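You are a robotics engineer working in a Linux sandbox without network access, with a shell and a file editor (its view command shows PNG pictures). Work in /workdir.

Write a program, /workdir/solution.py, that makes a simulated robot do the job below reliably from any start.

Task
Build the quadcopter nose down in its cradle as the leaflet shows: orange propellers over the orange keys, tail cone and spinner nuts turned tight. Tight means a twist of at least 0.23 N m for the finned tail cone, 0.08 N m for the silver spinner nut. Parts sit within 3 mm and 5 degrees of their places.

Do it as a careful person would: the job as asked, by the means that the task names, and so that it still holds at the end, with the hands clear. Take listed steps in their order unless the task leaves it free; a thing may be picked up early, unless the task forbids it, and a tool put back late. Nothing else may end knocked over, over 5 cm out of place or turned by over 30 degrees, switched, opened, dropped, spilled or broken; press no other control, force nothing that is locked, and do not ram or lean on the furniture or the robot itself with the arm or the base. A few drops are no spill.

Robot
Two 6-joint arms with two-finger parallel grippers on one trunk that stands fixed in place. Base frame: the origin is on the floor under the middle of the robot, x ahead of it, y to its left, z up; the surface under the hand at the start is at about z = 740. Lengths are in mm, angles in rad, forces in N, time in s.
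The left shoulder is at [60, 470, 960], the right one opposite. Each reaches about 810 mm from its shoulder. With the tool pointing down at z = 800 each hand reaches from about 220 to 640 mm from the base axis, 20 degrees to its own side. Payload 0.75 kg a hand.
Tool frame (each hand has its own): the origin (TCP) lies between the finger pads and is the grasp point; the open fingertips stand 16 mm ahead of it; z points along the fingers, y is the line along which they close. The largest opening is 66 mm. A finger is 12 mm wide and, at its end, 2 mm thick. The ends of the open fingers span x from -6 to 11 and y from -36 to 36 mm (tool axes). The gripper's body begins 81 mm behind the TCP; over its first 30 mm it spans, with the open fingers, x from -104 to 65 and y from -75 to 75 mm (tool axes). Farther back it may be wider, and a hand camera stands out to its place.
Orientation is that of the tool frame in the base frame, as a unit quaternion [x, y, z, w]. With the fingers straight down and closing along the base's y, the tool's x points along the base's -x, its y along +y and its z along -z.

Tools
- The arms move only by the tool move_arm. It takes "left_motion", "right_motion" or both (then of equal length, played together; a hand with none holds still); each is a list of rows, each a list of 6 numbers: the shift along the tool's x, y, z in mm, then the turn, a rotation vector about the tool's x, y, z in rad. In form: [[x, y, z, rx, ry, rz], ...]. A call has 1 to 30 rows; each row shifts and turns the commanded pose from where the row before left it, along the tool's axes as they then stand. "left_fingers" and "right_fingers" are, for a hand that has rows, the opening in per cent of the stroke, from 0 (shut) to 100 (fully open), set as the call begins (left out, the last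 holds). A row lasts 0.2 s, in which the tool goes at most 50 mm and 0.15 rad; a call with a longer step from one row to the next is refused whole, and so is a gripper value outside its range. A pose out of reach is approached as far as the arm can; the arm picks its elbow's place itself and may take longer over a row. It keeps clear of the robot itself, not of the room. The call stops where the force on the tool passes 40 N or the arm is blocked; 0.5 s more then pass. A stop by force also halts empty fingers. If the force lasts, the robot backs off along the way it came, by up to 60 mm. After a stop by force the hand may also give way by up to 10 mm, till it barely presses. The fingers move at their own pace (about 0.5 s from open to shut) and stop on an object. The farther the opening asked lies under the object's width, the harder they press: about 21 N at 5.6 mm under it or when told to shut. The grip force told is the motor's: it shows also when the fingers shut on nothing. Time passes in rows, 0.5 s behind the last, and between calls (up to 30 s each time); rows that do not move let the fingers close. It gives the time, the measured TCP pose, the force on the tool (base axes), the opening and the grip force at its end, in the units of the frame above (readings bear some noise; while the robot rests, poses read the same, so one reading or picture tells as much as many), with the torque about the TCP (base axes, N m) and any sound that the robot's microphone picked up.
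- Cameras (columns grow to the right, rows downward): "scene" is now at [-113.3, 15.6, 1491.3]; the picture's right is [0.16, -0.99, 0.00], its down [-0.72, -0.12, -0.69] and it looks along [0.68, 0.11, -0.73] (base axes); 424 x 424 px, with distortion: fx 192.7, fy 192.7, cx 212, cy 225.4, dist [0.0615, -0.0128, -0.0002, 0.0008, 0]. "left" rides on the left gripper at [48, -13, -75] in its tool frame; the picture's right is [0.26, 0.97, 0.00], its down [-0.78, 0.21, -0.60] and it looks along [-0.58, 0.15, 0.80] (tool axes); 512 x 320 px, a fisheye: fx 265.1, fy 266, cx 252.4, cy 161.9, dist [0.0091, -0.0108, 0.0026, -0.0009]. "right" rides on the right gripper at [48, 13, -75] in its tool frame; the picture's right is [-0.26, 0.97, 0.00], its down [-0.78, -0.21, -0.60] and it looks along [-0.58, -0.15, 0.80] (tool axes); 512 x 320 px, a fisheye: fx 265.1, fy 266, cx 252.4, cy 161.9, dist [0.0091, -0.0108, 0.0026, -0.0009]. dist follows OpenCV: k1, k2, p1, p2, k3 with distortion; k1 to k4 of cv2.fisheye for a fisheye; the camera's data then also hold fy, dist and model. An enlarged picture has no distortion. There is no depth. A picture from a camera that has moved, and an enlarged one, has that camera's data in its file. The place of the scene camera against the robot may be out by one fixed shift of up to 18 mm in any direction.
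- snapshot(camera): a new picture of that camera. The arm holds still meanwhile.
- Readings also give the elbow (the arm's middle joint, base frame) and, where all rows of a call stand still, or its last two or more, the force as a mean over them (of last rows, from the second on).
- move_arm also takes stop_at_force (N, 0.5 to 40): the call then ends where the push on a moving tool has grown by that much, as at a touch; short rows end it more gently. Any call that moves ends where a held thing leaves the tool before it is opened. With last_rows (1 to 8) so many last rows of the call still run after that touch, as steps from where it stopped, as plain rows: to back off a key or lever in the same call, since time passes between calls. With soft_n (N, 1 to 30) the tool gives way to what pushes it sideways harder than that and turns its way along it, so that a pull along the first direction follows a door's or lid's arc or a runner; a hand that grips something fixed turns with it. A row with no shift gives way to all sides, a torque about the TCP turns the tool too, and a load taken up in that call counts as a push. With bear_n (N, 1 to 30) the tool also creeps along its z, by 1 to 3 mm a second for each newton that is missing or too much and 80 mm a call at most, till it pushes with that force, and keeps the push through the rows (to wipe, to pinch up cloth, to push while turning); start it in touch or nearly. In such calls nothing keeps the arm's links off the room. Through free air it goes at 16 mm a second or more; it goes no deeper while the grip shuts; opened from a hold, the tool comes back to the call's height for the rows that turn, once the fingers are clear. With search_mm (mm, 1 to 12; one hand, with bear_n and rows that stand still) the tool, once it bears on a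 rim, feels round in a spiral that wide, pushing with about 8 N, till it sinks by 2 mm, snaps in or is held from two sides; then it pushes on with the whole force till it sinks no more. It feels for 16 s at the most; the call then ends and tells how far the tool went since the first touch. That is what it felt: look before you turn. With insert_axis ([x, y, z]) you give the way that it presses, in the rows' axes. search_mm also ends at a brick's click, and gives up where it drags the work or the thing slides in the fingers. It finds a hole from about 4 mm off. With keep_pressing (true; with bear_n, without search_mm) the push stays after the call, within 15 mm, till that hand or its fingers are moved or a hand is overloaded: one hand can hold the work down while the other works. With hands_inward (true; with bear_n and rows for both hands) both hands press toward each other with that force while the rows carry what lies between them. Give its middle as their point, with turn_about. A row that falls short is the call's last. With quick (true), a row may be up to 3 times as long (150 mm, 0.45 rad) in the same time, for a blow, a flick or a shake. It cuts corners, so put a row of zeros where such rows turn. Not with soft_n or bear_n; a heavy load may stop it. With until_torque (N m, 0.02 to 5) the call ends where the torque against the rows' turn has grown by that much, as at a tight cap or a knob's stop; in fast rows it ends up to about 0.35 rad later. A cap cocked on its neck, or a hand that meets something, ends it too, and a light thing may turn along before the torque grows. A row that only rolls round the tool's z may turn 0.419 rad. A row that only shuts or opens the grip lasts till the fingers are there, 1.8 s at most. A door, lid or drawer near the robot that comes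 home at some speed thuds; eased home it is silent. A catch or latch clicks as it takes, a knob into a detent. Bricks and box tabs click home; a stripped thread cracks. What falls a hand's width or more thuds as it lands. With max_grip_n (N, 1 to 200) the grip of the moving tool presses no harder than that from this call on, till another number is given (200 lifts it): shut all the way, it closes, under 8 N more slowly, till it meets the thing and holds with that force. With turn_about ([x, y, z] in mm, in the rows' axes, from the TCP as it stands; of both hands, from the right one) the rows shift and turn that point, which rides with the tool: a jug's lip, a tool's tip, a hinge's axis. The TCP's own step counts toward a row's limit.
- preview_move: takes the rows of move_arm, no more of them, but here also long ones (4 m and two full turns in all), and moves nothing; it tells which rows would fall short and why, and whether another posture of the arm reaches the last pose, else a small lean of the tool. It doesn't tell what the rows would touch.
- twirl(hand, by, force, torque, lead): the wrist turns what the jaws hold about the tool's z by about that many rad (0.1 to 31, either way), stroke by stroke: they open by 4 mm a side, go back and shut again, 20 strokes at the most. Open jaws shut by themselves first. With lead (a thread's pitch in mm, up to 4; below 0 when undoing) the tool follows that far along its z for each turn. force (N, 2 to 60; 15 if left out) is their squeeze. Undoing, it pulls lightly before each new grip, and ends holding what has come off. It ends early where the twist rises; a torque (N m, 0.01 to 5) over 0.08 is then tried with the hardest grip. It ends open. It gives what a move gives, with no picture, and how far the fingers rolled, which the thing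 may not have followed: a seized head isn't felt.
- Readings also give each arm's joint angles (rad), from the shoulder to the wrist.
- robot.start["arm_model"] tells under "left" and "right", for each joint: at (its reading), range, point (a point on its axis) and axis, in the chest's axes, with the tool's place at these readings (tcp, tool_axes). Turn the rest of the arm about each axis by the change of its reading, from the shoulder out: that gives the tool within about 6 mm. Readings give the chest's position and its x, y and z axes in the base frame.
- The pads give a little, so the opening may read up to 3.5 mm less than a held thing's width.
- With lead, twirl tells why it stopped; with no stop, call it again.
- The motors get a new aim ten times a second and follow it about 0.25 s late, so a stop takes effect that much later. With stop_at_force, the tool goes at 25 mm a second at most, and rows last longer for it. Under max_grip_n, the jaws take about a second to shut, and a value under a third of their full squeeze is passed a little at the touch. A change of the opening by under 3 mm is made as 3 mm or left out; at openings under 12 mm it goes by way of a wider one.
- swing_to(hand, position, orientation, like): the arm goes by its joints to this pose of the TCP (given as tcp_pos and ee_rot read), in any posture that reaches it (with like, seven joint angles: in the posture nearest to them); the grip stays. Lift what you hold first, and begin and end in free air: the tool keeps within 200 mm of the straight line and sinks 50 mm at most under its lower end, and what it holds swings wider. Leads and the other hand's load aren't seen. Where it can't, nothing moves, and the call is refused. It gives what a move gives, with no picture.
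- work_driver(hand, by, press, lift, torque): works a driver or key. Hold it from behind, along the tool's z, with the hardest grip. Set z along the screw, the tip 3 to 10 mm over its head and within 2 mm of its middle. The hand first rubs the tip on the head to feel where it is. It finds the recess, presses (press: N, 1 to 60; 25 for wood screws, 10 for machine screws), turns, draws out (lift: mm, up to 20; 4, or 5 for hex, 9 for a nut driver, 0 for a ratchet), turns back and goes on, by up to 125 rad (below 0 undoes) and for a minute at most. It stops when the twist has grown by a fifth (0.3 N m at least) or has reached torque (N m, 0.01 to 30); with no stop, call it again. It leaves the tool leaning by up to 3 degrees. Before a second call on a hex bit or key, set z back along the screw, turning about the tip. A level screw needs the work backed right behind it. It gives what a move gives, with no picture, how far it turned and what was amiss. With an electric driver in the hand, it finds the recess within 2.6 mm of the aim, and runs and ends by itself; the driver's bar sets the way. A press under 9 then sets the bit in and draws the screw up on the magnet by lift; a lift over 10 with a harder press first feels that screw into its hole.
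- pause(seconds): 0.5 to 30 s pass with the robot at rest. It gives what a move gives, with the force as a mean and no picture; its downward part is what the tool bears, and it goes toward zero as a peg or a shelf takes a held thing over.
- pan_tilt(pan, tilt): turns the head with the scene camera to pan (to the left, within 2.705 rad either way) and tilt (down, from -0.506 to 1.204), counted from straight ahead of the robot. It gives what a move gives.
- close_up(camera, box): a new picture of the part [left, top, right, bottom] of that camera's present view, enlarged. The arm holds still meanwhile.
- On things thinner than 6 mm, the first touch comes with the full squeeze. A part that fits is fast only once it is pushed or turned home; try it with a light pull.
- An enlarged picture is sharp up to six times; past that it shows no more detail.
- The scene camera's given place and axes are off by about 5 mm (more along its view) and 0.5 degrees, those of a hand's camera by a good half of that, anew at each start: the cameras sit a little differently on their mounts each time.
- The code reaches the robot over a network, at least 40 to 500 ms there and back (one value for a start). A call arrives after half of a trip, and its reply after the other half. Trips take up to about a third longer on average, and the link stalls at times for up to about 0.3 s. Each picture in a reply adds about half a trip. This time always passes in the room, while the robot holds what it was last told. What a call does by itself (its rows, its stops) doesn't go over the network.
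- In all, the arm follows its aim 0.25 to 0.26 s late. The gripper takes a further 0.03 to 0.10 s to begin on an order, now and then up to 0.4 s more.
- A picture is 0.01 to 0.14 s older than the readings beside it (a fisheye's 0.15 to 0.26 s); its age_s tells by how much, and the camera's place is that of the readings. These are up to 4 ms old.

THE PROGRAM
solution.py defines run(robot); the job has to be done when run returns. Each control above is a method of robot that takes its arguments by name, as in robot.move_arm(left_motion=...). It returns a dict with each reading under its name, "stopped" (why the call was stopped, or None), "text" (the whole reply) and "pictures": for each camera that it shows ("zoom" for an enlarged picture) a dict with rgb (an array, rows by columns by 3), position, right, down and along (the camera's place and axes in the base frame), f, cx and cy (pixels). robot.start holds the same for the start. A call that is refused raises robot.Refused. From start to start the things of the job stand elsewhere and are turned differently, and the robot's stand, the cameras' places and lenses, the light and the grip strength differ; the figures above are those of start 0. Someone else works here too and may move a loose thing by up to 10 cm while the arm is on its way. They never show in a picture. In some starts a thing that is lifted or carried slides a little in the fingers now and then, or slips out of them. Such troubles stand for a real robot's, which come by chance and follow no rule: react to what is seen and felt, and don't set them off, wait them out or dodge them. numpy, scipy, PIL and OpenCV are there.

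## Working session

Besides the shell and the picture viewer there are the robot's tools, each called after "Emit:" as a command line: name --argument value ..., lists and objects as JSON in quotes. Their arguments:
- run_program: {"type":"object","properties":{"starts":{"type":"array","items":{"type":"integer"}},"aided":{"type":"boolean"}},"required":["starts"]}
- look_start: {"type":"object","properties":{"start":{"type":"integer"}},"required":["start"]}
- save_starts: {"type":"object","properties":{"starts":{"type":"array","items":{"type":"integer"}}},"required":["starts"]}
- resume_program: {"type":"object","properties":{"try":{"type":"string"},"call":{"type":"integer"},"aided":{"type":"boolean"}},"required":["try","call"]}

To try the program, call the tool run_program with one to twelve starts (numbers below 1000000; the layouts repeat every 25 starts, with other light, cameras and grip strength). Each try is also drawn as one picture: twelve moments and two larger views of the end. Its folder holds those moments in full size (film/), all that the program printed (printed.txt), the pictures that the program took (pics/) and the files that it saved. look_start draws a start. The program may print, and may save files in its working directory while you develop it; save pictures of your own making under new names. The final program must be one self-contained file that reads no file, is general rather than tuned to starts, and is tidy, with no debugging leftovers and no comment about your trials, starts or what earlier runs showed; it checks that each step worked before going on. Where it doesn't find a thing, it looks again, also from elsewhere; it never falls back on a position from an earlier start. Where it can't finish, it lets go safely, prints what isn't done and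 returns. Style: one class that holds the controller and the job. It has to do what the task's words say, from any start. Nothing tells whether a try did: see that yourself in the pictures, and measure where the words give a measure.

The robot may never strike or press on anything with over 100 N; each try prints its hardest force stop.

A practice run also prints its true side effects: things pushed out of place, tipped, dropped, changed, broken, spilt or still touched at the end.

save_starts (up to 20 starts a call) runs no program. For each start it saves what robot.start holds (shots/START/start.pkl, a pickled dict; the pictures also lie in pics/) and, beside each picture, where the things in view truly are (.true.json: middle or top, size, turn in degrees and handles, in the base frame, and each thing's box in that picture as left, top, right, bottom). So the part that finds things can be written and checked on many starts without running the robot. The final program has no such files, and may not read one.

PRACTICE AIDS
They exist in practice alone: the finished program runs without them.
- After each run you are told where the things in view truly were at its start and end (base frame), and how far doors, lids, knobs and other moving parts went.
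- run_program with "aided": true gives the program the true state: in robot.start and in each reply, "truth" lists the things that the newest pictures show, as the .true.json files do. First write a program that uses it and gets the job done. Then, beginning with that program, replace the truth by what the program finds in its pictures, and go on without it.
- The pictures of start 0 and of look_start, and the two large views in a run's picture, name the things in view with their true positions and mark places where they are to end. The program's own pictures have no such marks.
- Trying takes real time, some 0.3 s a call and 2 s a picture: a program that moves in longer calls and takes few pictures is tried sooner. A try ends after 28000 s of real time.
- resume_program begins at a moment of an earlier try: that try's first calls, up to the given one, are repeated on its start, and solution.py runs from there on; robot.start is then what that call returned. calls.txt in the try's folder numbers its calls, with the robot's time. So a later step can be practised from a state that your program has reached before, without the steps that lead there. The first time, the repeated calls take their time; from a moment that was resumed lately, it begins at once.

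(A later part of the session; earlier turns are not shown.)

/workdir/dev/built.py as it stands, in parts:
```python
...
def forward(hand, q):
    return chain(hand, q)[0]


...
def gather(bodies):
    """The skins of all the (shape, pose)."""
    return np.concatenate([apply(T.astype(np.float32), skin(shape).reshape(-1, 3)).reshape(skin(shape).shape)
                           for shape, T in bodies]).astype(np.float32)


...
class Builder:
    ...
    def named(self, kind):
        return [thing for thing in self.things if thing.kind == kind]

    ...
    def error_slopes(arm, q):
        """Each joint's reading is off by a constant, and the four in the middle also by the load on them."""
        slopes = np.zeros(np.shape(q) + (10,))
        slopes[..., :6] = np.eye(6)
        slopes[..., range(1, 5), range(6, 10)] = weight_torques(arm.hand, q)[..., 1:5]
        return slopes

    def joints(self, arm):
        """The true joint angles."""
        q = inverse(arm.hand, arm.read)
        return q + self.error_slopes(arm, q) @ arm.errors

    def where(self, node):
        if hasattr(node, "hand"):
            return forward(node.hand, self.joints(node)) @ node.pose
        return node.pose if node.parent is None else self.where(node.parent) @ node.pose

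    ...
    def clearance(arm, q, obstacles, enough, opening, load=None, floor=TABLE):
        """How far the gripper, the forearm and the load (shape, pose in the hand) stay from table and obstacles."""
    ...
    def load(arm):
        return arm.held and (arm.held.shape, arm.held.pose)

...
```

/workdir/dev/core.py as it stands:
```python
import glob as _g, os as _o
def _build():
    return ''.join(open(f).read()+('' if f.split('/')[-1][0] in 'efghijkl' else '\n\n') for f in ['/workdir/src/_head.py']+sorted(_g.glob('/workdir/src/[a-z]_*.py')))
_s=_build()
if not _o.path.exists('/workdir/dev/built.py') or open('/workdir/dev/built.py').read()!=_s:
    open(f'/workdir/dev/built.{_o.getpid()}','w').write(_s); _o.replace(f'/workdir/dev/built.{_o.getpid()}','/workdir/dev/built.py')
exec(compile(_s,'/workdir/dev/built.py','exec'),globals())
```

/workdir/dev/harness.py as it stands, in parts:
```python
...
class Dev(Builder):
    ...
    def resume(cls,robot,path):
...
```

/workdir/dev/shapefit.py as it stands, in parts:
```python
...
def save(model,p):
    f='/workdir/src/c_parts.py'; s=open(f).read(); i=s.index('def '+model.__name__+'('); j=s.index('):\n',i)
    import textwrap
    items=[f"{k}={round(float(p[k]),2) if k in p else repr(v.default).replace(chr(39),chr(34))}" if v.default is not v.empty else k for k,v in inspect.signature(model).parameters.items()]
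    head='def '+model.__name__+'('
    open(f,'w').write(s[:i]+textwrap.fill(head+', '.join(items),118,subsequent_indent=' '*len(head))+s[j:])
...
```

View /workdir/v/m61.png

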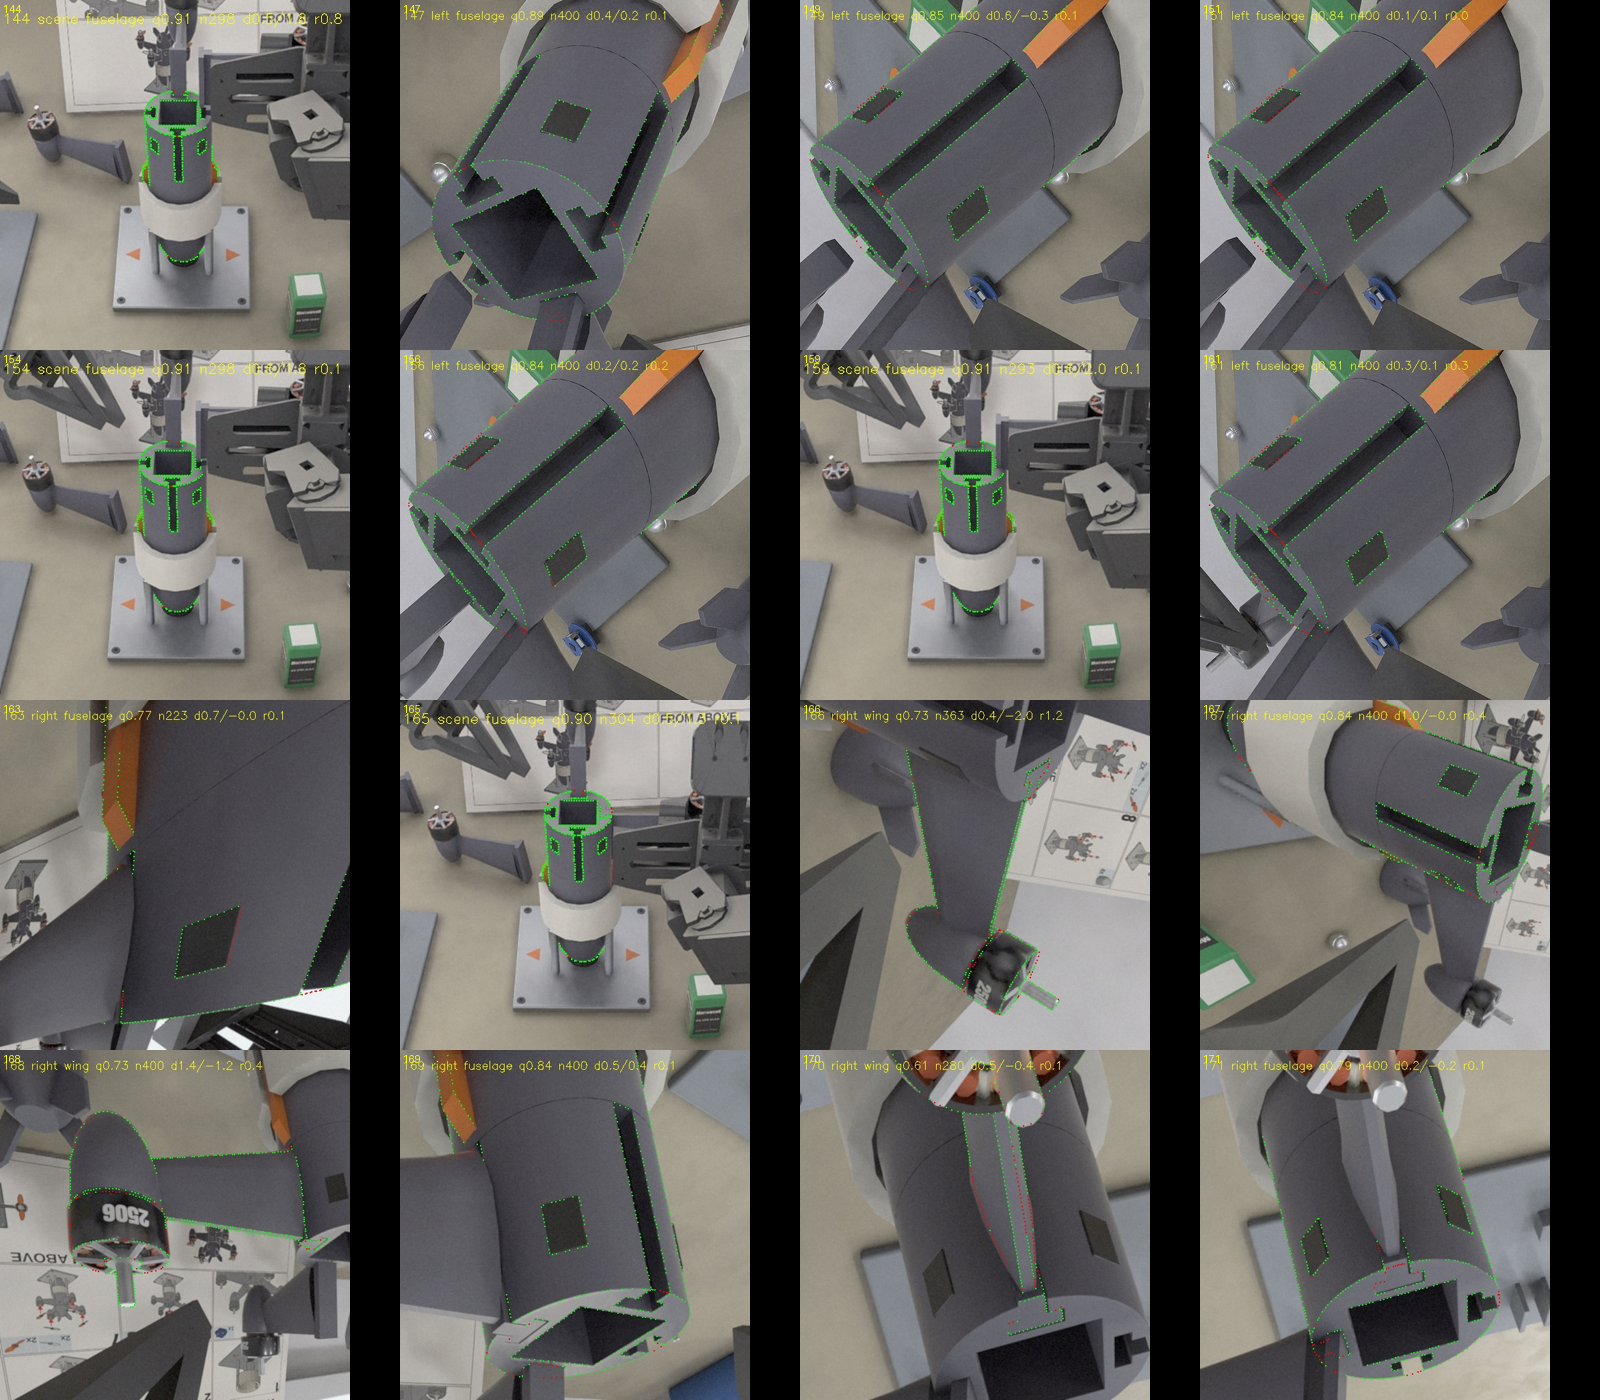

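```bash
cd /workdir; sed -n 1,125p dev/harness.py; ls dev; sed -n 280,312p runs/061_start215/calls.txt | tr '\n' ';'
```

```text
from core import *
import pickle,os,time,sys,traceback,copy
np.set_printoptions(precision=2,suppress=True,linewidth=200)
class Stop(BaseException): pass
class _L:
    def write(s,t):
        with open('log.txt','a') as f: f.write(t)
    def flush(s): pass
LOG=_L() if '/runs/' in os.getcwd() else sys.stdout
def truth_kind(n):
    for k in ('fuselage','wing holder','parts holder','wing','pack','controller','cone','orange propeller','white propeller','nut'):
        if k in n: return k
def truth_pose(t,kind):
    sh=shape_of(*KINDS[kind].model); R=rz(np.radians(t['yaw']))
    if kind=='fuselage' and t['tilt']>170: R=R@rx(np.pi)
    if kind=='wing': R=R@(ry(np.radians(t['tilt'])) if t['tilt']<30 else rx(np.radians(t['tilt'])))
    return pose(R,np.array(t['centre'])-R@sh.middle)
def draw(pic,fit,expected=None,shape=None,label=''):
    im=(255*(pic.rgb[...,::-1]/255.)**0.7).astype(np.uint8)
    if fit is not None:
        for (u,v),k in zip(project(pic,apply(fit.pose,fit.edges.points))+.5,fit.fits): im[max(int(v),0):int(v)+2,max(int(u),0):int(u)+2]=(0,255,0) if k>0.35 else (0,0,255)
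    cv2.putText(im,label,(3,28),0,0.55,(0,255,255),1); return im
class Dev(Builder):
    verbose=1; setbacks=0; duds=[]
    def __init__(s,robot):
        s.log=[]; s.moves=[]; s.n=0; s.calls=0; s.tag=''; s.now=0; os.makedirs('fits',exist_ok=True); super().__init__(robot)
    def say(s,*a): print(f'[{s.now:.0f}s cpu{time.process_time():.0f} c{s.calls}]',*a,flush=True,file=LOG)
    def call(s,name,**k):
        r=super().call(name,**k); s.calls+=1; s.now=r['time']; s.last=r
        if s.now>getattr(s,'limit',3600): raise Stop('time')
        odd=[l for l in r['text'].split('\n') if l and not l.startswith(('time:','left_','right_','chest','head pan','left joints allow','right joints allow')) and not l.startswith('stops so far')]
        if odd and getattr(s,'texts',1): s.say('   TEXT',' | '.join(odd)[:300])
        return r
    def follow(s,arm,path,*a,**k):
        q0=inverse(arm.hand,arm.read); path=np.array(path); prev=path[-2] if len(path)>1 else s.joints(arm)
        want=path[-1]-s.error_slopes(arm,path[-1])@arm.errors
        r=super().follow(arm,path,*a,**k)
        s.moves.append(dict(hand=arm.hand,q0=q0,want=want,last=path[-1]-prev,cmd=inverse(arm.hand,arm.command),q=inverse(arm.hand,arm.read),held=arm.held and arm.held.kind,tag=s.tag,rows=len(path)))
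        return r
    def route(s,arm,goal,opening,care):
        r=super().route(arm,goal,opening,care)
        if r is None:
            s.last_goal=(arm.hand,goal,opening); ob=s.obstacles(arm)
            s.say('  NO ROUTE',arm.hand,goal,'strain',s.strain(arm,goal,GIVE),'room',s.clearance(arm,np.array([s.joints(arm),goal]),ob,25,opening,s.load(arm)))
        return r
    def close_up(s,camera,*a):
        p=super().close_up(camera,*a); s.calls+=1
        if getattr(s,'keep',0): s.log.append(dict(tag=s.tag,cam=camera.name,pic=dict(rgb=p.rgb,f=p.f,cx=p.centre[0]+.5,cy=p.centre[1]+.5,position=p.told[:3,3],right=p.told[:3,0],down=p.told[:3,1],along=p.told[:3,2]),
                C=s.where(camera),things=[(t.kind,s.where(t)) for t in s.things],arms={a.hand:(s.joints(a),a.opening,s.where(a)) for a in s.arms}))
        return p
    def rated(s,pic,kind,fit,rate,rest): s.__dict__.setdefault('out',[]).append((kind,rate,fit))
    def scanned(s,p):
        im=(255*(p.rgb[...,::-1].clip(0,255)/255.)**.7).astype(np.uint8); out=s.__dict__.pop('out',[]); s.n+=1
        for kind,rate,fit in out:
            for (u,v),k in zip(project(p,apply(fit.pose,fit.edges.points))+.5,fit.fits): im[int(v):int(v)+p.zoom,int(u):int(u)+p.zoom]=((0,255,0) if k>0.35 else (0,0,255)) if hasattr(fit,'taken') else (255,0,255)
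        cv2.imwrite(f'fits/{s.n}.jpg',im); s.say('  scan',s.n,' '.join(('' if hasattr(f,'taken') else '~')+f'{k[:4]} {r:.2f}' for k,r,f in out))
    def compare(s):
        """estimates against the truth seen so far (aided runs)"""
        tr=[(truth_kind(t['name']),np.array(t['centre'])) for t in s.robot.truth.values()]; D=[]
        for t in s.things:
            c=[c-s.middle(t) for k,c in tr if k==t.kind]
            if c: D.append((t.kind,min(c,key=np.linalg.norm)))
        if D:
            off=np.median([d for k,d in D],0); s.say('TRUTH offset',off,'worst',' '.join(f'{k[:4]}{(d-off).round(1)}' for k,d in sorted(D,key=lambda x:-np.linalg.norm(x[1]-off))[:4]))
    def seen(s,pic,camera,thing,expected,fit):
        s.n+=1; d=gap(expected,fit.pose); mv=apply(fit.pose,thing.shape.middle)-apply(expected,thing.shape.middle)
        lab=f'{s.n} {camera.name} {thing.kind} q{fit.quality:.2f} n{fit.count} d{np.hypot(*mv[:2]):.1f}/{mv[2]:.1f} r{np.degrees(np.linalg.norm(d[3:])):.1f}'
        cv2.imwrite(f'fits/{s.n}.jpg',draw(pic,fit,label=lab))
        if s.verbose: s.say('  fit',lab)
    def from_truth(s,truth,kinds=None):
        for t in truth:
            k=truth_kind(t['name'])
            if k in KINDS and (kinds is None or k in kinds): s.add_thing(k,truth_pose(t,k),spread(1.5,3))
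    def spied(s,kind,spot):
        L=[t for t in getattr(s.robot,'latest',()) if kind in t['name'] and np.linalg.norm(np.array(t['centre'])-spot)<30]
        return [(t['centre'],t['yaw']) for t in L]
    def troubled(s,error):
        s.say('SETBACK',repr(error),' < '.join(f'{f.name}:{f.lineno}' for f in traceback.extract_tb(error.__traceback__)[:0:-1])); s.ntr=getattr(s,'ntr',0)+1; s.checkpoint(f't{s.ntr}')
        if s.ntr>getattr(s,'most',25) or s.setbacks>=getattr(s,'in_row',9): raise Stop('stop')
    def install(s,seat):
        super().install(seat); s.checkpoint(f's{sum(x.done for x in s.seats)}')
    def dump(s): pickle.dump(s.log,open('log.pkl','wb')); pickle.dump(s.moves,open('moves.pkl','wb'))
    def checkpoint(s,name):
        d={k:v for k,v in vars(s).items() if k not in('robot','log','moves','last')}; shapes=[(t,t.shape) for t in s.things]
        for t in s.things: t.shape=None
        pickle.dump(d,open(f'ck_{name}.pkl','wb'))
        for t,sh in shapes: t.shape=sh
        s.say('CHECKPOINT',name,__import__('resource').getrusage(0).ru_maxrss//1024,'MB')
    @classmethod
    def resume(cls,robot,path):
        s=cls.__new__(cls); vars(s).update(pickle.load(open(path,'rb'))); s.robot=robot; s.log=[]; s.moves=[]; os.makedirs('fits',exist_ok=True)
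        for t in s.things:
            t.shape=shape_of(*KINDS[t.kind].model); vars(t).setdefault('oriented',vars(t).get('upright',True)); vars(t).setdefault('doubts',0); t.fitted|=t.kind=='cradle'; vars(t).setdefault('sure',True); vars(t).setdefault('moves',0); vars(t).setdefault('failed',[])
        for a in s.arms: a.way=[]
        s.patience=60
        for c in (s.scene,*[a.camera for a in s.arms]): vars(c).setdefault("gains",np.ones(3,np.float32))
        if not hasattr(s,'table'): s.table=s.add_node(np.eye(4),spread(0,0))
        for k,v in dict(seats=[],hint=None,duds=[],cradle=s.named('cradle')[0] if s.named('cradle') else None).items(): vars(s).setdefault(k,v)
        return s
class Spy:
    def __init__(s,robot): s._r=robot; s.truth={}; s.latest=s._l=(); s.start=robot.start; s.Refused=robot.Refused
    def __getattr__(s,name):
        def call(**k):
            r=getattr(s._r,name)(**k)
            s.latest=r.get('truth') or getattr(s,'_l',()); s._l=s.latest
            for t in r.get('truth') or (): s.truth[t['name'],tuple(np.round(np.array(t['centre'])/4))]=t
            return r
        return call
def guarded(f):
    def run(robot):
        box=[]; robot=Spy(robot)
        try: f(robot,box)
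        except (Exception,Stop):
            print(traceback.format_exc()[-400:]); print(traceback.format_exc(),file=LOG)
            if box: box[0].checkpoint('fail')
        finally:
            if box: box[0].dump()
    return run
def start0(robot,box):
    b=Dev.resume(robot,'/workdir/runs/010_start0/ck_cal.pkl'); box.append(b)
    for a in b.arms: a.leads=np.array([-FRICTION,FRICTION])
    for t in b.things:
        if t.kind!='cradle': t.pose=shift(11.5,3.5,.4)@t.pose
    b.add_thing('leaflet',pose(rz(.1),(668,160,740)),spread(1,1))
    return b
__pycache__
bg.sh
bot.py
build.py
built.py
cal1.py
cal12.pkl
cal2.py
cal3.py
core.py
drop.py
ed.py
fits
fits.py
harness.py
kin.py
log.sh
mock.py
models.py
mont.py
params.json
scatter.py
shapefit.py
show.py
strokes.py
sv.py
t1.py
t10.py
t11.py
t12.py
t13.py
t14.py
t15.py
t16.py
t17.py
t18.py
t19.py
t2.py
t20.py
t21.py
t22.py
t23.py
t24.py
t25.py
t26.py
t27.py
t28.py
t29.py
t3.py
t30.py
t31.py
t32.py
t33.py
t34.py
t35.py
t36.py
t37.py
t38.py
t39.py
t4.py
t40.py
t41.py
t42.py
t43.py
t44.py
t45.py
t46.py
t47.py
t48.py
t49.py
t5.py
t50.py
t51.py
t52.py
t53.py
t54.py
t55.py
t56.py
t57.py
t58.py
t6.py
t7.py
t8.py
t9.py
two.sh
worlds
280 389.1 s close_up;281 394.8 s move_arm;282 394.9 s close_up;283 400.1 s move_arm;284 400.2 s close_up;285 401.8 s move_arm;286 401.9 s close_up;287 403.1 s move_arm;288 404.7 s move_arm;289 406.3 s move_arm;290 406.4 s close_up;291 413.6 s move_arm;292 414.4 s move_arm;293 414.6 s close_up;294 417.0 s move_arm;295 417.1 s close_up;296 420.7 s move_arm;297 420.8 s close_up;298 422.6 s move_arm;299 422.6 s close_up;300 424.2 s move_arm;301 425.0 s move_arm;302 426.0 s move_arm;303 427.0 s move_arm;304 428.6 s move_arm;305 428.7 s close_up;306 429.0 s close_up;307 436.3 s move_arm;308 438.7 s move_arm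;309 438.8 s close_up;310 439.1 s close_up;311 439.3 s close_up;312 439.5 s close_up;
```

```bash
cd /workdir; cat src/i_handle.py
```

```text
    # ---- handling

    def reach(self, arm, T, opening=None):
        """Travels to a pose of the tool; the other arm makes way if need be."""
        goal, other = inverse(arm.hand, T), self.other(arm)
        body = gather(self.bodies(other))
        if other.held is None and self.clearance(arm, goal[None], body, 55, STROKE, self.load(arm), floor=0) < 55:
            self.park(other)
        for care in CARES:
            if self.travel(arm, goal, opening, care):
                return
            if other.held is None:
                self.park(other)
        raise Setback(f"the {arm.hand} arm finds no way")

    def grip(self, arm, thing, turn, number):
        """Closes in on the part under the eye of the hand's camera, and shuts the fingers on it."""
        grasps = grasps_of(thing.kind)
        grasp, width = grasps.poses[turn, number], grasps.widths[number]
        point = np.array([PAD_X, 0, FINGERTIP - grasps.depths[number]])
        planned = self.where(thing) @ grasp
        self.reach(arm, planned @ shift(0, 0, -45), min(width + SPARE, STROKE))
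        for back in (16, 0):
            if self.look(arm.camera, thing, slack=spread(4, 6)) is False and back:
                thing.sure = False
                raise Setback(f"the {thing.kind} is not where it was")
            if len(KINDS[thing.kind].turns) > 12:      # a round part shows no heading
                thing.pose = thing.pose @ pose(rz(gap(self.where(thing), planned @ inv(grasp))[5]))
            if stride(gap(planned, self.where(thing) @ grasp) * (1, 1, 1, 0.2, 0.2, 0.2)) > 8:
                raise Setback(f"the {thing.kind} has moved")
            self.slide(arm, self.where(thing) @ grasp @ shift(0, 0, -back))
        if not any(self.settle(arm, self.where(thing) @ grasp, point, within) for within in (1, 2.2, 4)):
            raise Setback(f"the fingers do not come round the {thing.kind}")
        self.set_fingers(arm, 0)
        self.say('grip', thing.kind, 'width', width, arm.opening, gap(self.where(thing) @ grasp, self.where(arm)) * (1, 1, 1, 57, 57, 57))  # DEV
        if not -5.5 < arm.opening - width < 4:
            self.set_fingers(arm, min(max(width + SPARE, arm.opening + 4), STROKE))
            thing.sure = False
            raise Setback(f"the fingers missed the {thing.kind}")
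        arm.contact, arm.loose = point, grasps.costs[number] >= LOOSE

    def take_along(self, arm, thing):
        """From now on the part rides with the hand, the point where it is gripped midway between the fingers."""
        self.attach(thing, arm)
        arm.held, arm.grip_width, contact = thing, arm.opening, apply(inv(thing.pose), arm.contact)
        A = adjoint(pose(thing.pose[:3, :3].T, contact))
        self.loosen(thing, A @ spread((0.7, 2, 0.7), (2, 3, 2)) @ A.T)

    @staticmethod
    def slip(arm):
        """How the held part may have slid and swivelled in the fingers."""
        A = adjoint(inv(arm.held.pose) @ pose(p=arm.contact))
        return A @ spread((3, 1.5, 3), (7, 10, 7) if arm.loose else (3, 10, 3)) @ A.T

    @staticmethod
    def check_grip(arm):
        if arm.opening < arm.grip_width - 3:
            raise Setback(f"the {arm.held.kind} has slipped out")

    def check_hold(self, arm):
        """Makes sure that the part is still between the fingers, and sees how."""
        self.check_grip(arm)
        return self.look(arm.camera, arm.held, slack=self.slip(arm))

    def let_go(self, arm):
        self.attach(arm.held, None)
        self.loosen(arm.held, spread(1, 2))
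        arm.held = None
        self.set_fingers(arm, min(arm.grip_width + SPARE, STROKE))

    def draw_out(self, arm, axes, far, first, radii):
        """Takes the hand so far along the z of those axes. From under or behind something, it goes only `first` that way,
        and then aside by one of the radii."""
        start, obstacles, best = self.where(arm), self.obstacles(arm), -np.inf
        for aside in np.vstack([0 * Z, *(circle(radius, 0, 16) for radius in radii)]):
            way = np.vstack([np.linspace(first * Z, aside + 5 * Z, 10), np.linspace(aside + 9 * Z, aside + far * Z, 10)]) @ axes.T
            q = inverse(arm.hand, pose(p=way) @ start)
            if np.isfinite(self.strain(arm, q, GIVE + 0.02)).all():
                spare = self.clearance(arm, q, obstacles, 4, arm.opening, self.load(arm))
                straight = not aside.any() and spare.min() > (min(spare[0], 2) - 1 if arm.held else 0.7 + self.setbacks / 2)
                worth = spare.min() + spare.mean() - 0.004 * np.linalg.norm(aside) + self.rng.uniform(0, 0.1 * self.setbacks)
                if straight or worth > best and spare[1:].min() > min(spare[0], 0):
                    best, corners = np.inf if straight else worth, way[[0, 9, -1] if aside.any() else [-1]]
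                if straight:
                    break
        if best == -np.inf:
            self.nudge(arm, far * axes[:, 2], 10)
            return self.anchor(arm)
        self.say('   draw_out', best, corners[-1] @ axes) if best < np.inf else None  # DEV
        for corner in corners:
            self.slide(arm, pose(p=corner) @ start, 11 if best == np.inf else 5)

    def back_off(self, arm, far=45):
        self.draw_out(arm, -self.where(arm)[:3, :3], far, 1, (8, 20))

    def lift(self, arm):
        self.draw_out(arm, np.eye(3), LIFT, 5, (25, 55, 90))

    def lower(self, arm, point, level, patience=6.5):
        """Lowers a point that rides with the tool to a level, unless it lags behind the aim by `patience`."""
        height, lag = apply(self.where(arm), point)[2] - level, 0
        while height > 1 and lag < patience:
            by = np.clip(height / 2, min(max(height, 2), 3), 6)
            self.nudge(arm, -by * Z, 1 + int(by / 2.5))
            before, height = height, apply(self.where(arm), point)[2] - level
            lag = max(0, 0.9 * lag + by - (before - height))
        self.say(f'   lower left {height:.1f} lag {lag:.1f}')  # DEV

    def pick(self, thing, side, turn, number):
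        arm = self.arms[side]
        thing.failed.append(grasps_of(thing.kind).poses[turn, number])
        self.grip(arm, thing, turn, number)
        thing.failed.clear()
        self.take_along(arm, thing)
        self.lift(arm)
        self.check_hold(arm)

    def put_down(self, arm, place):
        thing = arm.held
        self.reach(arm, shift(0, 0, LIFT) @ place @ inv(thing.pose))
        self.check_hold(arm)
        self.slide(arm, shift(0, 0, 6) @ place @ inv(thing.pose), 6)
        lowest = apply(self.where(thing), thing.shape.corners)[:, 2].argmin()
        self.lower(arm, apply(thing.pose, thing.shape.corners[lowest]), apply(place, thing.shape.corners)[:, 2].min() - 0.7, 4)
        self.let_go(arm)
        self.back_off(arm)
        thing.sure = bool(self.look(arm.camera, thing, slack=spread(4, 6), least=0.6))

    def hand_over(self, giver, plan):
        taker, thing = self.other(giver), giver.held
        self.reach(giver, forward(giver.hand, plan.posture))
        self.check_hold(giver)
        if self.inspect(thing, [taker], taker, 1.0, slack=self.slip(giver)) is False:
            raise Setback(f"the {thing.kind} is not seen in the hand")
        self.grip(taker, thing, plan.turn, plan.number)
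        self.take_along(taker, thing)
        giver.held = None
        self.set_fingers(giver, min(giver.grip_width + SPARE, STROKE))
        self.back_off(giver)
        self.look(giver.camera, thing, slack=self.slip(taker))
        self.check_hold(taker)

    def holder(self, thing):
        return next((arm for arm in self.arms if arm.held is thing), None)

    def pick_for(self, thing, final, relay):
        """Picks the part up with the grasp from which the whole way costs least, given each grasp's `final` cost."""
        grasps = grasps_of(thing.kind)
        rough = self.pick_costs(thing, fine=0) + np.minimum(final, final.min() + 5)[:, None]
        arm = self.arms[rough.min((1, 2)).argmin()] if np.isfinite(rough).any() else self.nearest_arm(self.middle(thing))
        self.make_way(self.other(arm), self.middle(thing))
        if self.inspect(thing, [arm], within=1.0, slack=spread(4, 6)) is False:
            thing.sure = False
            raise Setback(f"the {thing.kind} is not where it was")
        self.weigh_down(thing)
        picks = self.pick_costs(thing)
        if np.isinf(picks.min()):
            raise Setback(f"no hand gets at the {thing.kind}")
        picks += self.rng.uniform(0, 0.2 + 0.5 * self.setbacks, picks.shape)
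        picks += 1.5 * sum(np.linalg.norm((grasps.poses - grasp)[..., :3, 3], axis=-1) < 10 for grasp in thing.failed)
        totals = picks + final[:, None]
        for side, arm in enumerate(self.arms):
            order = np.argsort(picks[side].min(0))
            for number in order[:9:2] if totals.min() > picks[side].min() + final[1 - side].min() + 3 else ():
                turn = picks[side, :, number].argmin()
                if np.isfinite(picks[side, turn, number]):
                    swap = self.exchange(arm, thing, grasps.poses[turn, number], grasps.widths[number], final[1 - side])
                    totals[side, turn, number] = min(totals[side, turn, number], picks[side, turn, number] + swap.cost + 2)
        if totals.min() > picks.min() + final.min() + 8:
            totals = np.minimum(totals, picks + np.minimum(relay().costs, 50)[:, None])
        self.say('pick_for', thing.kind, picks.min((1, 2)), final.min(1), totals.min((1, 2)))  # DEV
        self.pick(thing, *np.unravel_index(totals.argmin(), totals.shape))

    def swap_hands(self, arm, costs):
        """Plans the best handover, given the costs of each arm's grasps; if none leads on, any that changes the grasp."""
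        thing, onward = arm.held, costs[self.arms.index(self.other(arm))]
        swap = self.exchange(arm, thing, inv(thing.pose), arm.grip_width, onward)
        if np.isinf(swap.cost):
            swap = self.exchange(arm, thing, inv(thing.pose), arm.grip_width, self.rng.uniform(15, 17, len(onward)))
        return swap

    def fetch(self, thing, seat):
        """Gets the part into a hand that can fit it as it holds it; by way of the other hand or the table, if need be.

        Gives the arm, and turns the seat the way round that suits it."""
        later = self.spin_costs(thing, seat)
        final = self.seat_costs(thing, seat, later)
        if np.isinf(final.min()):
            raise Setback(f"no hand reaches the seat of the {thing.kind}")
        relay = functools.cache(lambda: self.relay(thing, final, self.obstacles(but=[thing])))
        stale = self.holder(thing) and self.setbacks % 3 == 2      # a hold that keeps failing is to be changed
        for tried in range(8):
            if self.holder(thing) is None:
                self.pick_for(thing, final, relay)
            arm = self.holder(thing)
            cost, spin = self.best_spin(arm, seat, later)
            self.say('fetch', arm.hand, cost, arm.loose)  # DEV
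            if cost < final.min() + 5 + 2 * tried and not arm.loose and (tried or not stale):
                seat.pose = seat.pose @ spin
                return arm
            swap = self.swap_hands(arm, final)
            leans = LEANS if tried and np.isinf(swap.cost) else LEVEL
            cost, place = self.best_place(arm, relay(), leans) if swap.cost > final.min() + 8 else (np.inf, None)
            self.say('  swap', swap.cost, 'relay', cost)  # DEV
            if cost < swap.cost:
                self.put_down(arm, place)
            elif np.isfinite(swap.cost):
                self.hand_over(arm, swap)
        raise Setback(f"no way is found to hold the {thing.kind} for its seat")

    def move_aside(self, thing, obstacles):
        """Puts the part where it will be well to hand among those obstacles."""
        self.say('move_aside', thing.kind, self.middle(thing))  # DEV
        relay = self.relay(thing, np.tile(np.where(grasps_of(thing.kind).costs < LOOSE, 0, 4), (2, 1)), obstacles)
        if self.holder(thing) is None:
            self.pick_for(thing, np.minimum(relay.costs, 50), lambda: relay)
        for leans in (LEVEL, LEVEL, LEVEL, LEANS):
            arm = self.holder(thing)
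            cost, place = self.best_place(arm, relay, leans)
            if np.isfinite(cost):
                return self.put_down(arm, place)
            if np.isfinite((swap := self.swap_hands(arm, relay.costs)).cost):
                self.hand_over(arm, swap)
        raise Setback(f"no place is found for the {thing.kind}")
```

```bash
cd /workdir/runs/061_start215; python3 -c "
from PIL import Image, ImageDraw
import glob
ns=list(range(131,146))
W=Image.new('RGB',(1600,1400))
for i,n in enumerate(ns):
    im=Image.open(f'fits/{n}.jpg'); im.thumbnail((400,350)); ImageDraw.Draw(im).text((3,3),str(n),fill='yellow'); W.paste(im,((i%4)*400,(i//4)*350))
im=Image.open('film/09_414s.png'); print(im.size); im=im.crop((120,100,320,260)).resize((400,320),Image.LANCZOS); W.paste(im,(1200,1050))
W.save('/workdir/v/m61b.png')
"; head -30 log.txt | cut -c1-150
```

```text
(640, 400)
[388s cpu1 c280] SEAT 7 wing [491.04 -53.04 924.42]
[395s cpu4 c282]   fit 131 left wing q0.76 n400 d0.7/-0.3 r0.4
[395s cpu5 c282] pick_for wing [4.46  inf] [0.74 1.78] [10.92   inf]
[400s cpu5 c284]   fit 132 left wing q0.82 n400 d0.8/-0.6 r0.2
[402s cpu5 c286]   fit 133 left wing q0.77 n400 d0.1/0.4 r0.2
[405s cpu5 c288] grip wing width 50.2 49.1 [ 0.81 -0.62  1.87 -0.09 -0.03  0.  ]
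[406s cpu5 c290]   fit 134 left wing q0.82 n400 d0.8/-0.1 r0.9
[406s cpu5 c290] fetch left inf True
[406s cpu6 c290]   swap 4.452807693084382 relay inf
[414s cpu6 c293]   fit 135 left wing q0.83 n400 d0.0/-0.1 r0.1
[417s cpu6 c295]   fit 136 right wing q0.78 n400 d0.6/-1.6 r0.4
[421s cpu7 c297]   fit 137 right wing q0.69 n400 d1.2/-0.2 r0.2
[423s cpu7 c299]   fit 138 right wing q0.71 n394 d1.2/-0.2 r0.1
[426s cpu7 c302] grip wing width 28.8 28.9 [-0.71  0.89 -0.14  0.31 -0.15 -0.25]
[429s cpu7 c305]   fit 139 left wing q0.83 n400 d1.4/-0.0 r0.7
[429s cpu7 c306]   fit 140 right wing q0.74 n400 d1.4/-0.8 r0.6
[429s cpu7 c306] fetch right 0.8316609021646875 False
[439s cpu8 c309]   fit 141 right wing q0.78 n400 d0.3/-0.2 r0.2
[439s cpu8 c310]   fit 142 left wing q0.84 n166 d1.1/1.6 r0.2
[439s cpu8 c311]   fit 143 right wing q0.77 n400 d0.2/-0.0 r0.1
[439s cpu8 c312]   fit 144 scene fuselage q0.91 n298 d0.5/1.8 r0.8
[439s cpu8 c313]   fit 145 scene wing q0.92 n41 d0.4/0.0 r0.1
[445s cpu9 c315]   fit 146 left wing q0.76 n400 d1.4/-0.2 r0.3
[445s cpu9 c316]   fit 147 left fuselage q0.89 n400 d0.4/0.2 r0.1
[448s cpu9 c318]   fit 148 left wing q0.72 n289 d0.5/-1.2 r0.2
[448s cpu9 c319]   fit 149 left fuselage q0.85 n400 d0.6/-0.3 r0.1
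[448s cpu9 c319] lined wing [-0.72 -1.38 57.86] rot [-0.08 -0.6   0.17] [0.1, 0.1, 0.5] 28.9
[450s cpu10 c321]   fit 150 left wing q0.71 n297 d0.6/-1.1 r0.2
[450s cpu10 c322]   fit 151 left fuselage q0.84 n400 d0.1/0.1 r0.0
[450s cpu10 c323]   fit 152 right wing q0.77 n400 d0.1/-0.1 r0.1
```

View /workdir/v/m61b.png

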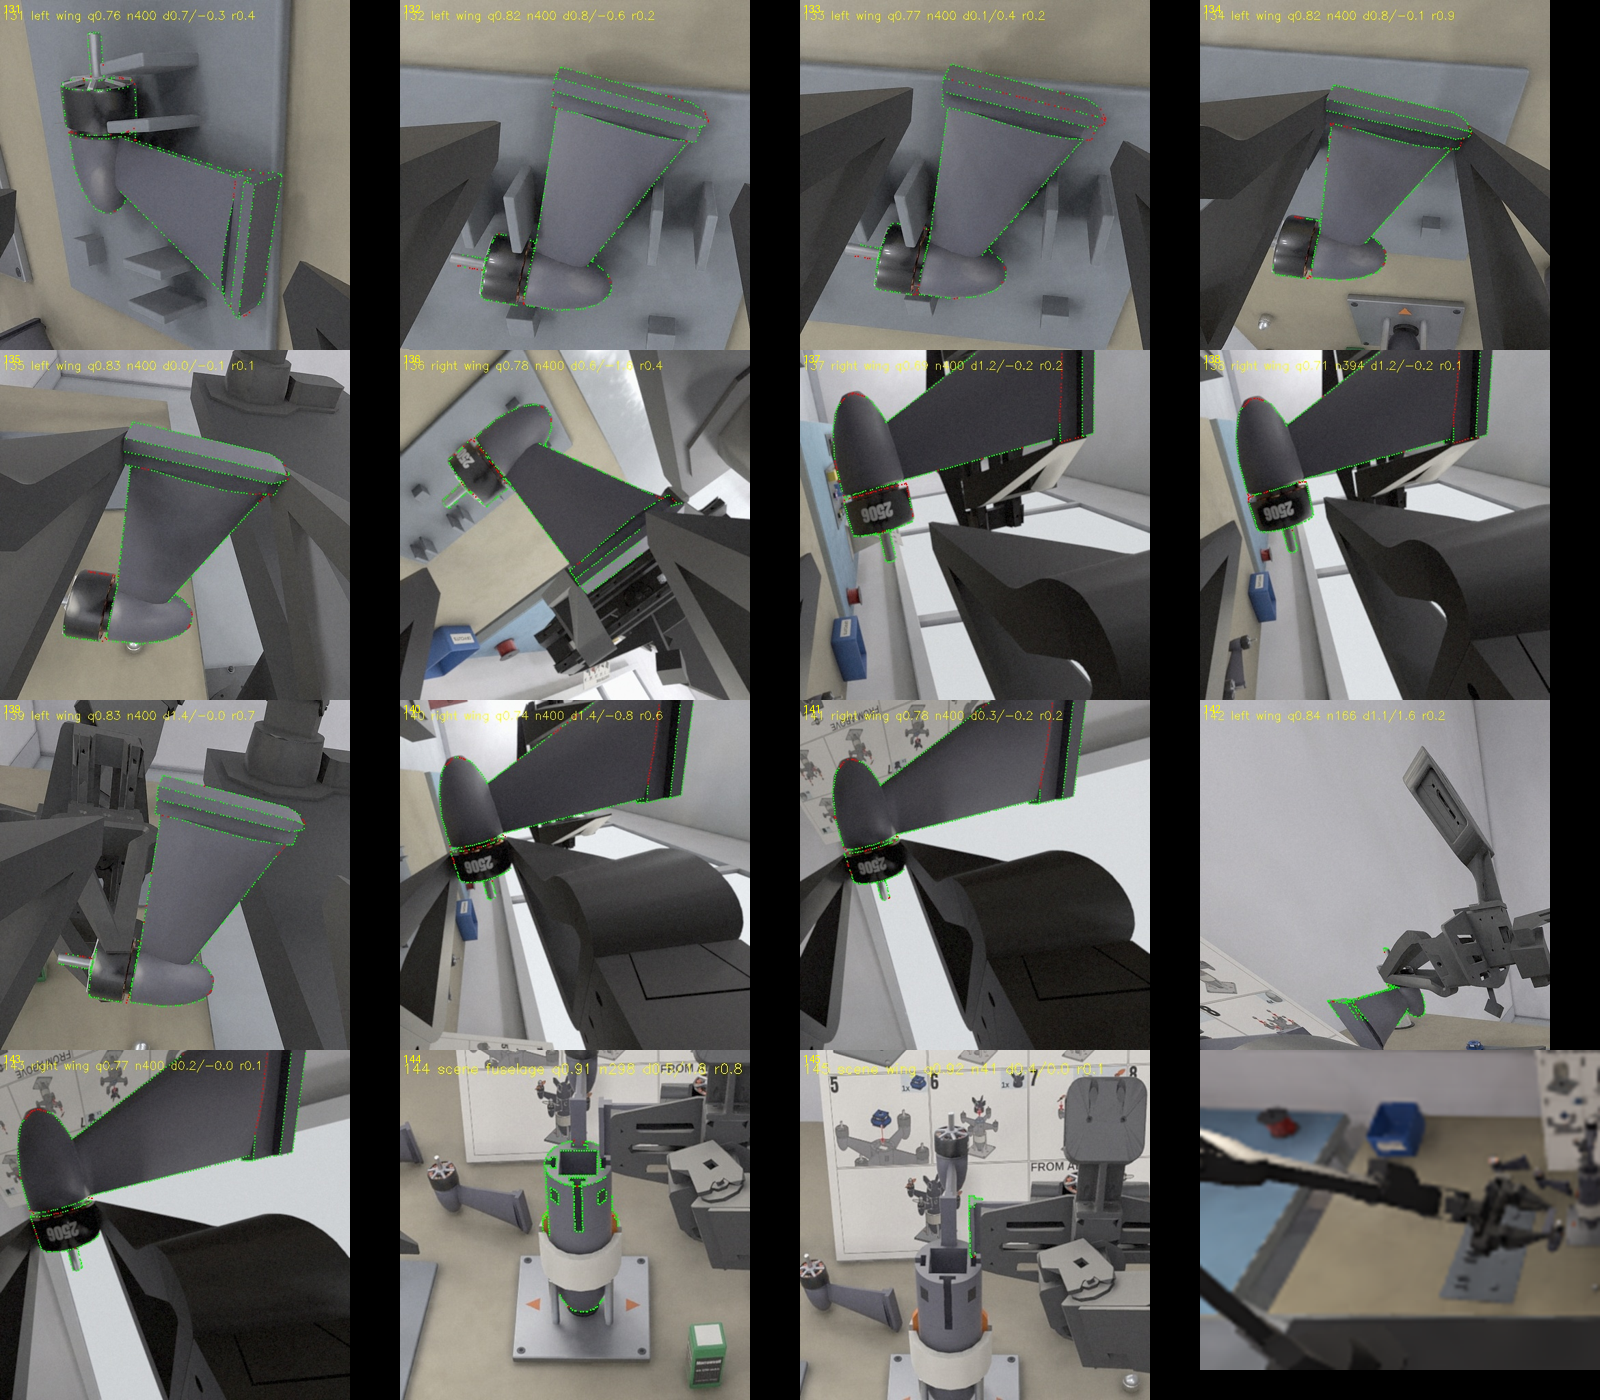

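```bash
cd /workdir/runs/061_start215; python3 -c "
from PIL import Image
W=Image.new('RGB',(1600,640))
for i,n in enumerate(['08_389s','09_414s','10_460s','11_493s']):
    im=Image.open(f'film/{n}.png').crop((270,90,370,250)).resize((400,640),Image.LANCZOS); W.paste(im,(i*400,0))
W.save('/workdir/v/m61c.png')
"; cd /workdir/dev; cat > /tmp/t61.py <<'E'
import sys; sys.path.insert(0,'/workdir/dev')
from harness import *
class R: pass
b=Dev.resume(R(),'/workdir/runs/060_start215/ck_s2.pkl')
w=[t for t in b.named('wing') if t.fitted][0]
ob=gather([(w.shape,b.where(w))])
for a in b.arms: print(a.hand,b.where(a)[:3,3],b.clearance(a,b.joints(a)[None],ob,150,a.opening))
for m in pickle.load(open('/workdir/runs/061_start215/moves.pkl','rb'))[:22]:
    a=b.arms[m['hand']=='right']; q=m['q']+b.error_slopes(a,m['q'])@a.errors
    print(m['hand'],m['rows'],m['held'],forward(a.hand,q)[:3,3],b.clearance(a,q[None],ob,150,40,floor=0))
E
OPENBLAS_NUM_THREADS=1 python3 /tmp/t61.py; cat /workdir/src/f_see.py
```

```text
left [468.09 117.38 981.36] [80.37]
right [501.07 -25.55 979.69] [73.35]
left 11 None [492.67 402.93 816.44] [150.]
left 15 None [502.69 367.15 813.34] [150.]
left 4 None [500.28 365.75 783.66] [150.]
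left 2 None [499.06 365.99 767.61] [150.]
left 5 wing [496.94 366.96 815.08] [150.]
left 31 wing [279.62 123.21 999.89] [150.]
right 8 None [ 299.94   51.67 1022.26] [150.]
right 14 None [325.68  54.34 921.83] [98.5]
right 4 None [322.88  83.66 925.65] [83.76]
right 3 None [320.4   99.64 926.56] [77.82]
right 1 None [320.21 100.33 925.56] [77.84]
left 5 None [ 286.69  168.74 1003.53] [150.]
right 39 wing [ 485.14  -52.34 1000.13] [91.85]
left 23 None [471.1   83.24 990.58] [54.5]
left 9 None [515.18 111.   958.51] [37.57]
right 1 wing [484.69 -53.74 994.5 ] [91.66]
right 2 wing [485.7  -54.7  991.69] [91.21]
right 2 wing [485.98 -54.14 999.84] [93.4]
right 3 wing [485.34 -54.18 993.57] [91.13]
right 1 None [484.43 -54.44 933.51] [77.29]
right 5 None [485.95 -52.05 954.78] [77.26]
right 9 None [447.72 -52.99 964.92] [93.18]
    # ---- seeing

    def bodies(self, arm, q=None, opening=None):
        """The (shape, pose) of the arm's fingers, palm, forearm and upper arm."""
        T, points, axes = chain(arm.hand, self.joints(arm) if q is None else q)
        return [(fingers_shape(round(max(arm.opening if opening is None else opening, 0))), T),
                (shape_of(palm_model, SIDE[arm.hand]), T),
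                (shape_of(link_model, 290, 38), aim(points[2], points[3] - points[2], axes[1])),
                (shape_of(link_model, 330, 50), aim(points[1], points[2] - points[1], axes[1]))]

    def screens(self, camera, but=()):
        """The (shape, pose in the base frame, margin) of all that may hide something from the camera."""
        screens = [(thing.shape, self.where(thing), 0.3) for thing in self.things if thing not in but]
        screens.append((shape_of(stand_model), np.eye(4), 3.0))
        for arm in (arm for arm in self.arms if arm not in but):
            fingers, *rest = self.bodies(arm)
            screens += [(*fingers, 1.2)] + [(*body, 3.0) for body in rest if camera is not arm.camera]
        return screens

    def close_up(self, camera, corner, side):
        corner = np.clip(corner, 0, np.subtract(camera.lens["rgb"].shape[1::-1], side)).astype(int)
        data = self.robot.close_up(camera=camera.name, box=[*corner.tolist(), *(corner + side).tolist()])["pictures"]["zoom"]
        rgb = np.minimum(data["rgb"] * camera.gains, 255 * camera.gains.min())
        picture = make_picture(dict(data, rgb=rgb.round().astype(np.uint8)))
        if camera.parent is not None:
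            camera.parent.read = picture.told @ inv(camera.parent.mount)
        return picture

    def enlarge(self, camera, points, border=6):
        """An enlarged picture that holds the points, or None where they are out of view."""
        lens = camera.lens
        size = np.array(lens["rgb"].shape[1::-1])
        pixels = lens_pixels(lens, apply(inv(self.where(camera)), points))
        low, high = np.maximum(pixels.min(0) - border, 0), np.minimum(pixels.max(0) + border, size)
        if (high - low).min() < 2 * border:
            return None
        side = int(np.clip((high - low).max(), size[0] / 6, size[1]))
        return self.close_up(camera, (low + high - side) / 2, side)

    def visible(self, camera, points, but=()):
        """Which of the points the camera can see."""
        C, lens = self.where(camera), camera.lens
        pixels = lens_pixels(lens, apply(inv(C), points))
        seen = ((pixels > 0) & (pixels < lens["rgb"].shape[1::-1])).all(1)
        for shape, T, _ in self.screens(camera, but):
            seen[seen] = ~hidden(apply(inv(T), points[seen]), apply(inv(T), C[:3, 3]), shape, -0.3)
        return seen

    def look(self, camera, *things, slack=None, least=0.45):
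        """Fits each of the things to a new picture of it; the first may have moved by `slack`.

        Tells whether the first was found, or gives None if it could not be in view."""
        found = []
        for thing in things:
            points, fit = apply(self.where(thing), landmarks(thing.shape)), None
            points = points[self.visible(camera, points, [thing])]
            if len(points) >= 12:
                reach = 2.5 * np.sqrt(np.linalg.eigvalsh(self.doubt(camera, thing, thing.shape.middle))[-1]) + 2
                reach += 0 if slack is None else min(np.sqrt(np.trace(slack[:3, :3])), 12)
                picture = self.enlarge(camera, (points[:, None] + reach * np.r_[np.eye(3), -np.eye(3)]).reshape(-1, 3))
                fit = picture and self.measure(picture, camera, thing, slack, least)
            found.append(fit)
            slack = None
        return found[0]

    def measure(self, picture, camera, thing, slack, least):
        """Fits one thing to the picture and takes the result in. It also tries whether the thing has moved."""
        expected, J = self.relation(camera, thing)
        cov, noise = J @ self.P @ J.T, fit_noise(picture, thing.shape, expected)
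        to_camera = inv(self.where(camera))
        screens = [(shape, to_camera @ T, margin) for shape, T, margin in self.screens(camera, [thing])]
        fit = best_fit(picture, thing.shape, expected, cov + noise, screens, self.rng)
        if fit is None or fit.count < 25:
            return None
        if fit.quality < 0.8 and slack is not None:
            moved = best_fit(picture, thing.shape, expected, cov + noise + slack, screens, self.rng)
            if moved and moved.quality > fit.quality + 0.06 and moved.count > 0.6 * fit.count:
                fit = moved
        self.seen(picture, camera, thing, expected, fit)
        if fit.quality < least:
            return False
        off = gap(expected, fit.pose)
        fit.surprise = off @ np.linalg.solve(cov + noise, off)
        if fit.surprise > 25:
            self.loosen(thing, 4 * np.outer(off, off) + (0 if slack is None else slack))
        self.take_fit(camera, thing, fit.pose, fit, noise)
        if KINDS[thing.kind].flip is not None and not thing.fitted:
            right = (label_test if thing.kind == "pack" else key_test)(picture, thing, fit.pose, screens)
            self.say('   oriented', thing.kind, right)  # DEV
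            if right is not None:
                thing.oriented = min(thing.oriented + (1 if right else -1), 3)      # the views for it, less those against
                if thing.oriented < 0:
                    self.flip(thing)
        return fit

    def flip(self, thing):
        """Takes a thing whose outline is much the same two ways round to lie the other way."""
        T, block = KINDS[thing.kind].flip, thing.block
        thing.pose, self.P[block] = thing.pose @ T, adjoint(inv(T)) @ self.P[block]
        self.P[:, block] = self.P[:, block] @ adjoint(inv(T)).T
        self.loosen(thing, spread(1.5, 3))
        thing.oriented = 0

    def take_fit(self, camera, thing, T, fit, noise):
        soften = np.linalg.inv(np.eye(6) + fit.information @ noise)
        self.absorb(camera, thing, T, soften @ fit.information, soften @ fit.pull)

    def seen(self, *details):   # DEV
        pass   # DEV

    def viewpoints(self, arm, spot, targets, distance, count=2000):
        """Clear postures from which the camera looks at the spot: their costs, their eyes, and the least share that is
        in view of the targets, which are things or sets of points."""
        rays = unit(self.rng.normal(size=(count, 3)) * (1, 1, 0.8))
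        rays[:, 2] = -np.abs(rays[:, 2])
        ranges = distance * np.exp(self.rng.uniform(-0.2, 0.9, count))
        right = unit(np.cross(unit(spot - shoulder(arm.hand)) + 0.6 * self.rng.normal(size=(count, 3)) + Z, rays))
        eyes = spot - rays * ranges[:, None]
        cameras = pose(np.stack([right, np.cross(rays, right), rays], 2) @ rx(self.rng.uniform(-0.38, -0.15, count)), eyes)
        q = inverse(arm.hand, cameras @ inv(arm.mount))
        cost = self.strain(arm, q) + 2 * np.abs(np.log(ranges / distance)) + 0.35 * np.abs(q - self.joints(arm)).max(1)
        order, margin = np.argsort(cost + self.rng.uniform(0, 1, count))[:np.isfinite(cost).sum()], self.margin(arm) + 5
        for i in (order[:160], order):
            i = i[self.clearance(arm, q[i], self.obstacles(arm), margin, STROKE) >= margin]
            i = i[self.apart(arm, q[i], [self.joints(self.other(arm)), *self.other(arm).way])][:120]
            if len(i) > 15:
                break
        shares = []
        for target in targets:
            points, but = target, [arm]
            if isinstance(target, SimpleNamespace):
                points, but = apply(self.where(target), landmarks(target.shape)), [arm, target]
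                for thing in self.things:
                    if thing is not target and thing.fitted:
                        points = points[distances(thing.shape, apply(inv(self.where(thing)), points), 1) > -0.3]
                points = points[np.argsort(np.linalg.norm(points - spot, axis=1))[:60:3]]
            local = apply(inv(cameras[i]), points).reshape(-1, 3)
            pixels = lens_pixels(arm.camera.lens, local)
            seen = ((pixels > 0) & (pixels < arm.camera.lens["rgb"].shape[1::-1])).all(1)
            seen &= ~hidden(apply(arm.mount, local), arm.mount[:3, 3], fingers_shape(round(STROKE)), 2.0)
            sources, sinks = np.tile(points, (len(i), 1)), np.repeat(eyes[i], len(points), 0)
            for shape, T, _ in self.screens(arm.camera, but):
                seen &= ~hidden(apply(inv(T), sources), apply(inv(T), sinks), shape, -0.3)
            shares.append(seen.reshape(len(i), len(points)).sum(1) / max(len(points), 1))
        return q[i], cost[i], eyes[i], np.min(shares, axis=0)

    def watch(self, arms, spot, targets, distance, unlike=(), dip=0.55):
        """Brings a camera to see the targets at the spot, along a ray unlike the given ones. Gives its arm, or None."""
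        choices = []
        for arm in arms:
            q, cost, eyes, shares = self.viewpoints(arm, spot, targets, distance)
            rays = unit(spot - eyes)
            cost += 1.5 * np.abs(rays[:, 2] + dip) - 2.5 * np.log(shares + 0.01)
            for ray in unlike:
                cost += 3 * (rays @ ray) ** 4
            choices += [(cost[i], arm, q[i]) for i in np.argsort(cost)[:3] if shares[i] > 0.2]
        for _, arm, q in sorted(choices, key=lambda choice: choice[0]):
            if self.travel(arm, q, STROKE):
                return arm
        return None

    def inspect(self, thing, arms, base=None, within=1.0, point=None, slack=None, dip=0.55):
        """Looks at the thing from ever new sides, till a point of it is known that well, on its own or against
        `base`, and a view has borne out those before. Tells whether it was found; None if it never was in view."""
        point = thing.shape.middle if point is None else point
        things, rays, fits = [thing] + [base] * (base in self.things), [], []
        while len(rays) < 4 and fits.count(False) < 2:
            spot = apply(self.where(thing), point)
            arm = self.watch(arms, spot, things, 105 + min(thing.shape.radius, 70), rays, dip)
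            if arm is None:
                break
            rays.append(unit(spot - self.where(arm.camera)[:3, 3]))
            fits.append(fit := self.look(arm.camera, *things, slack=slack))
            if (fit and fit.surprise < 14 and fit.quality > 0.6 and thing.oriented
                    and np.linalg.eigvalsh(self.doubt(base or arm, thing, point))[-1] < within ** 2):
                break
        return any(fits) if any(fits) or False in fits else None
```

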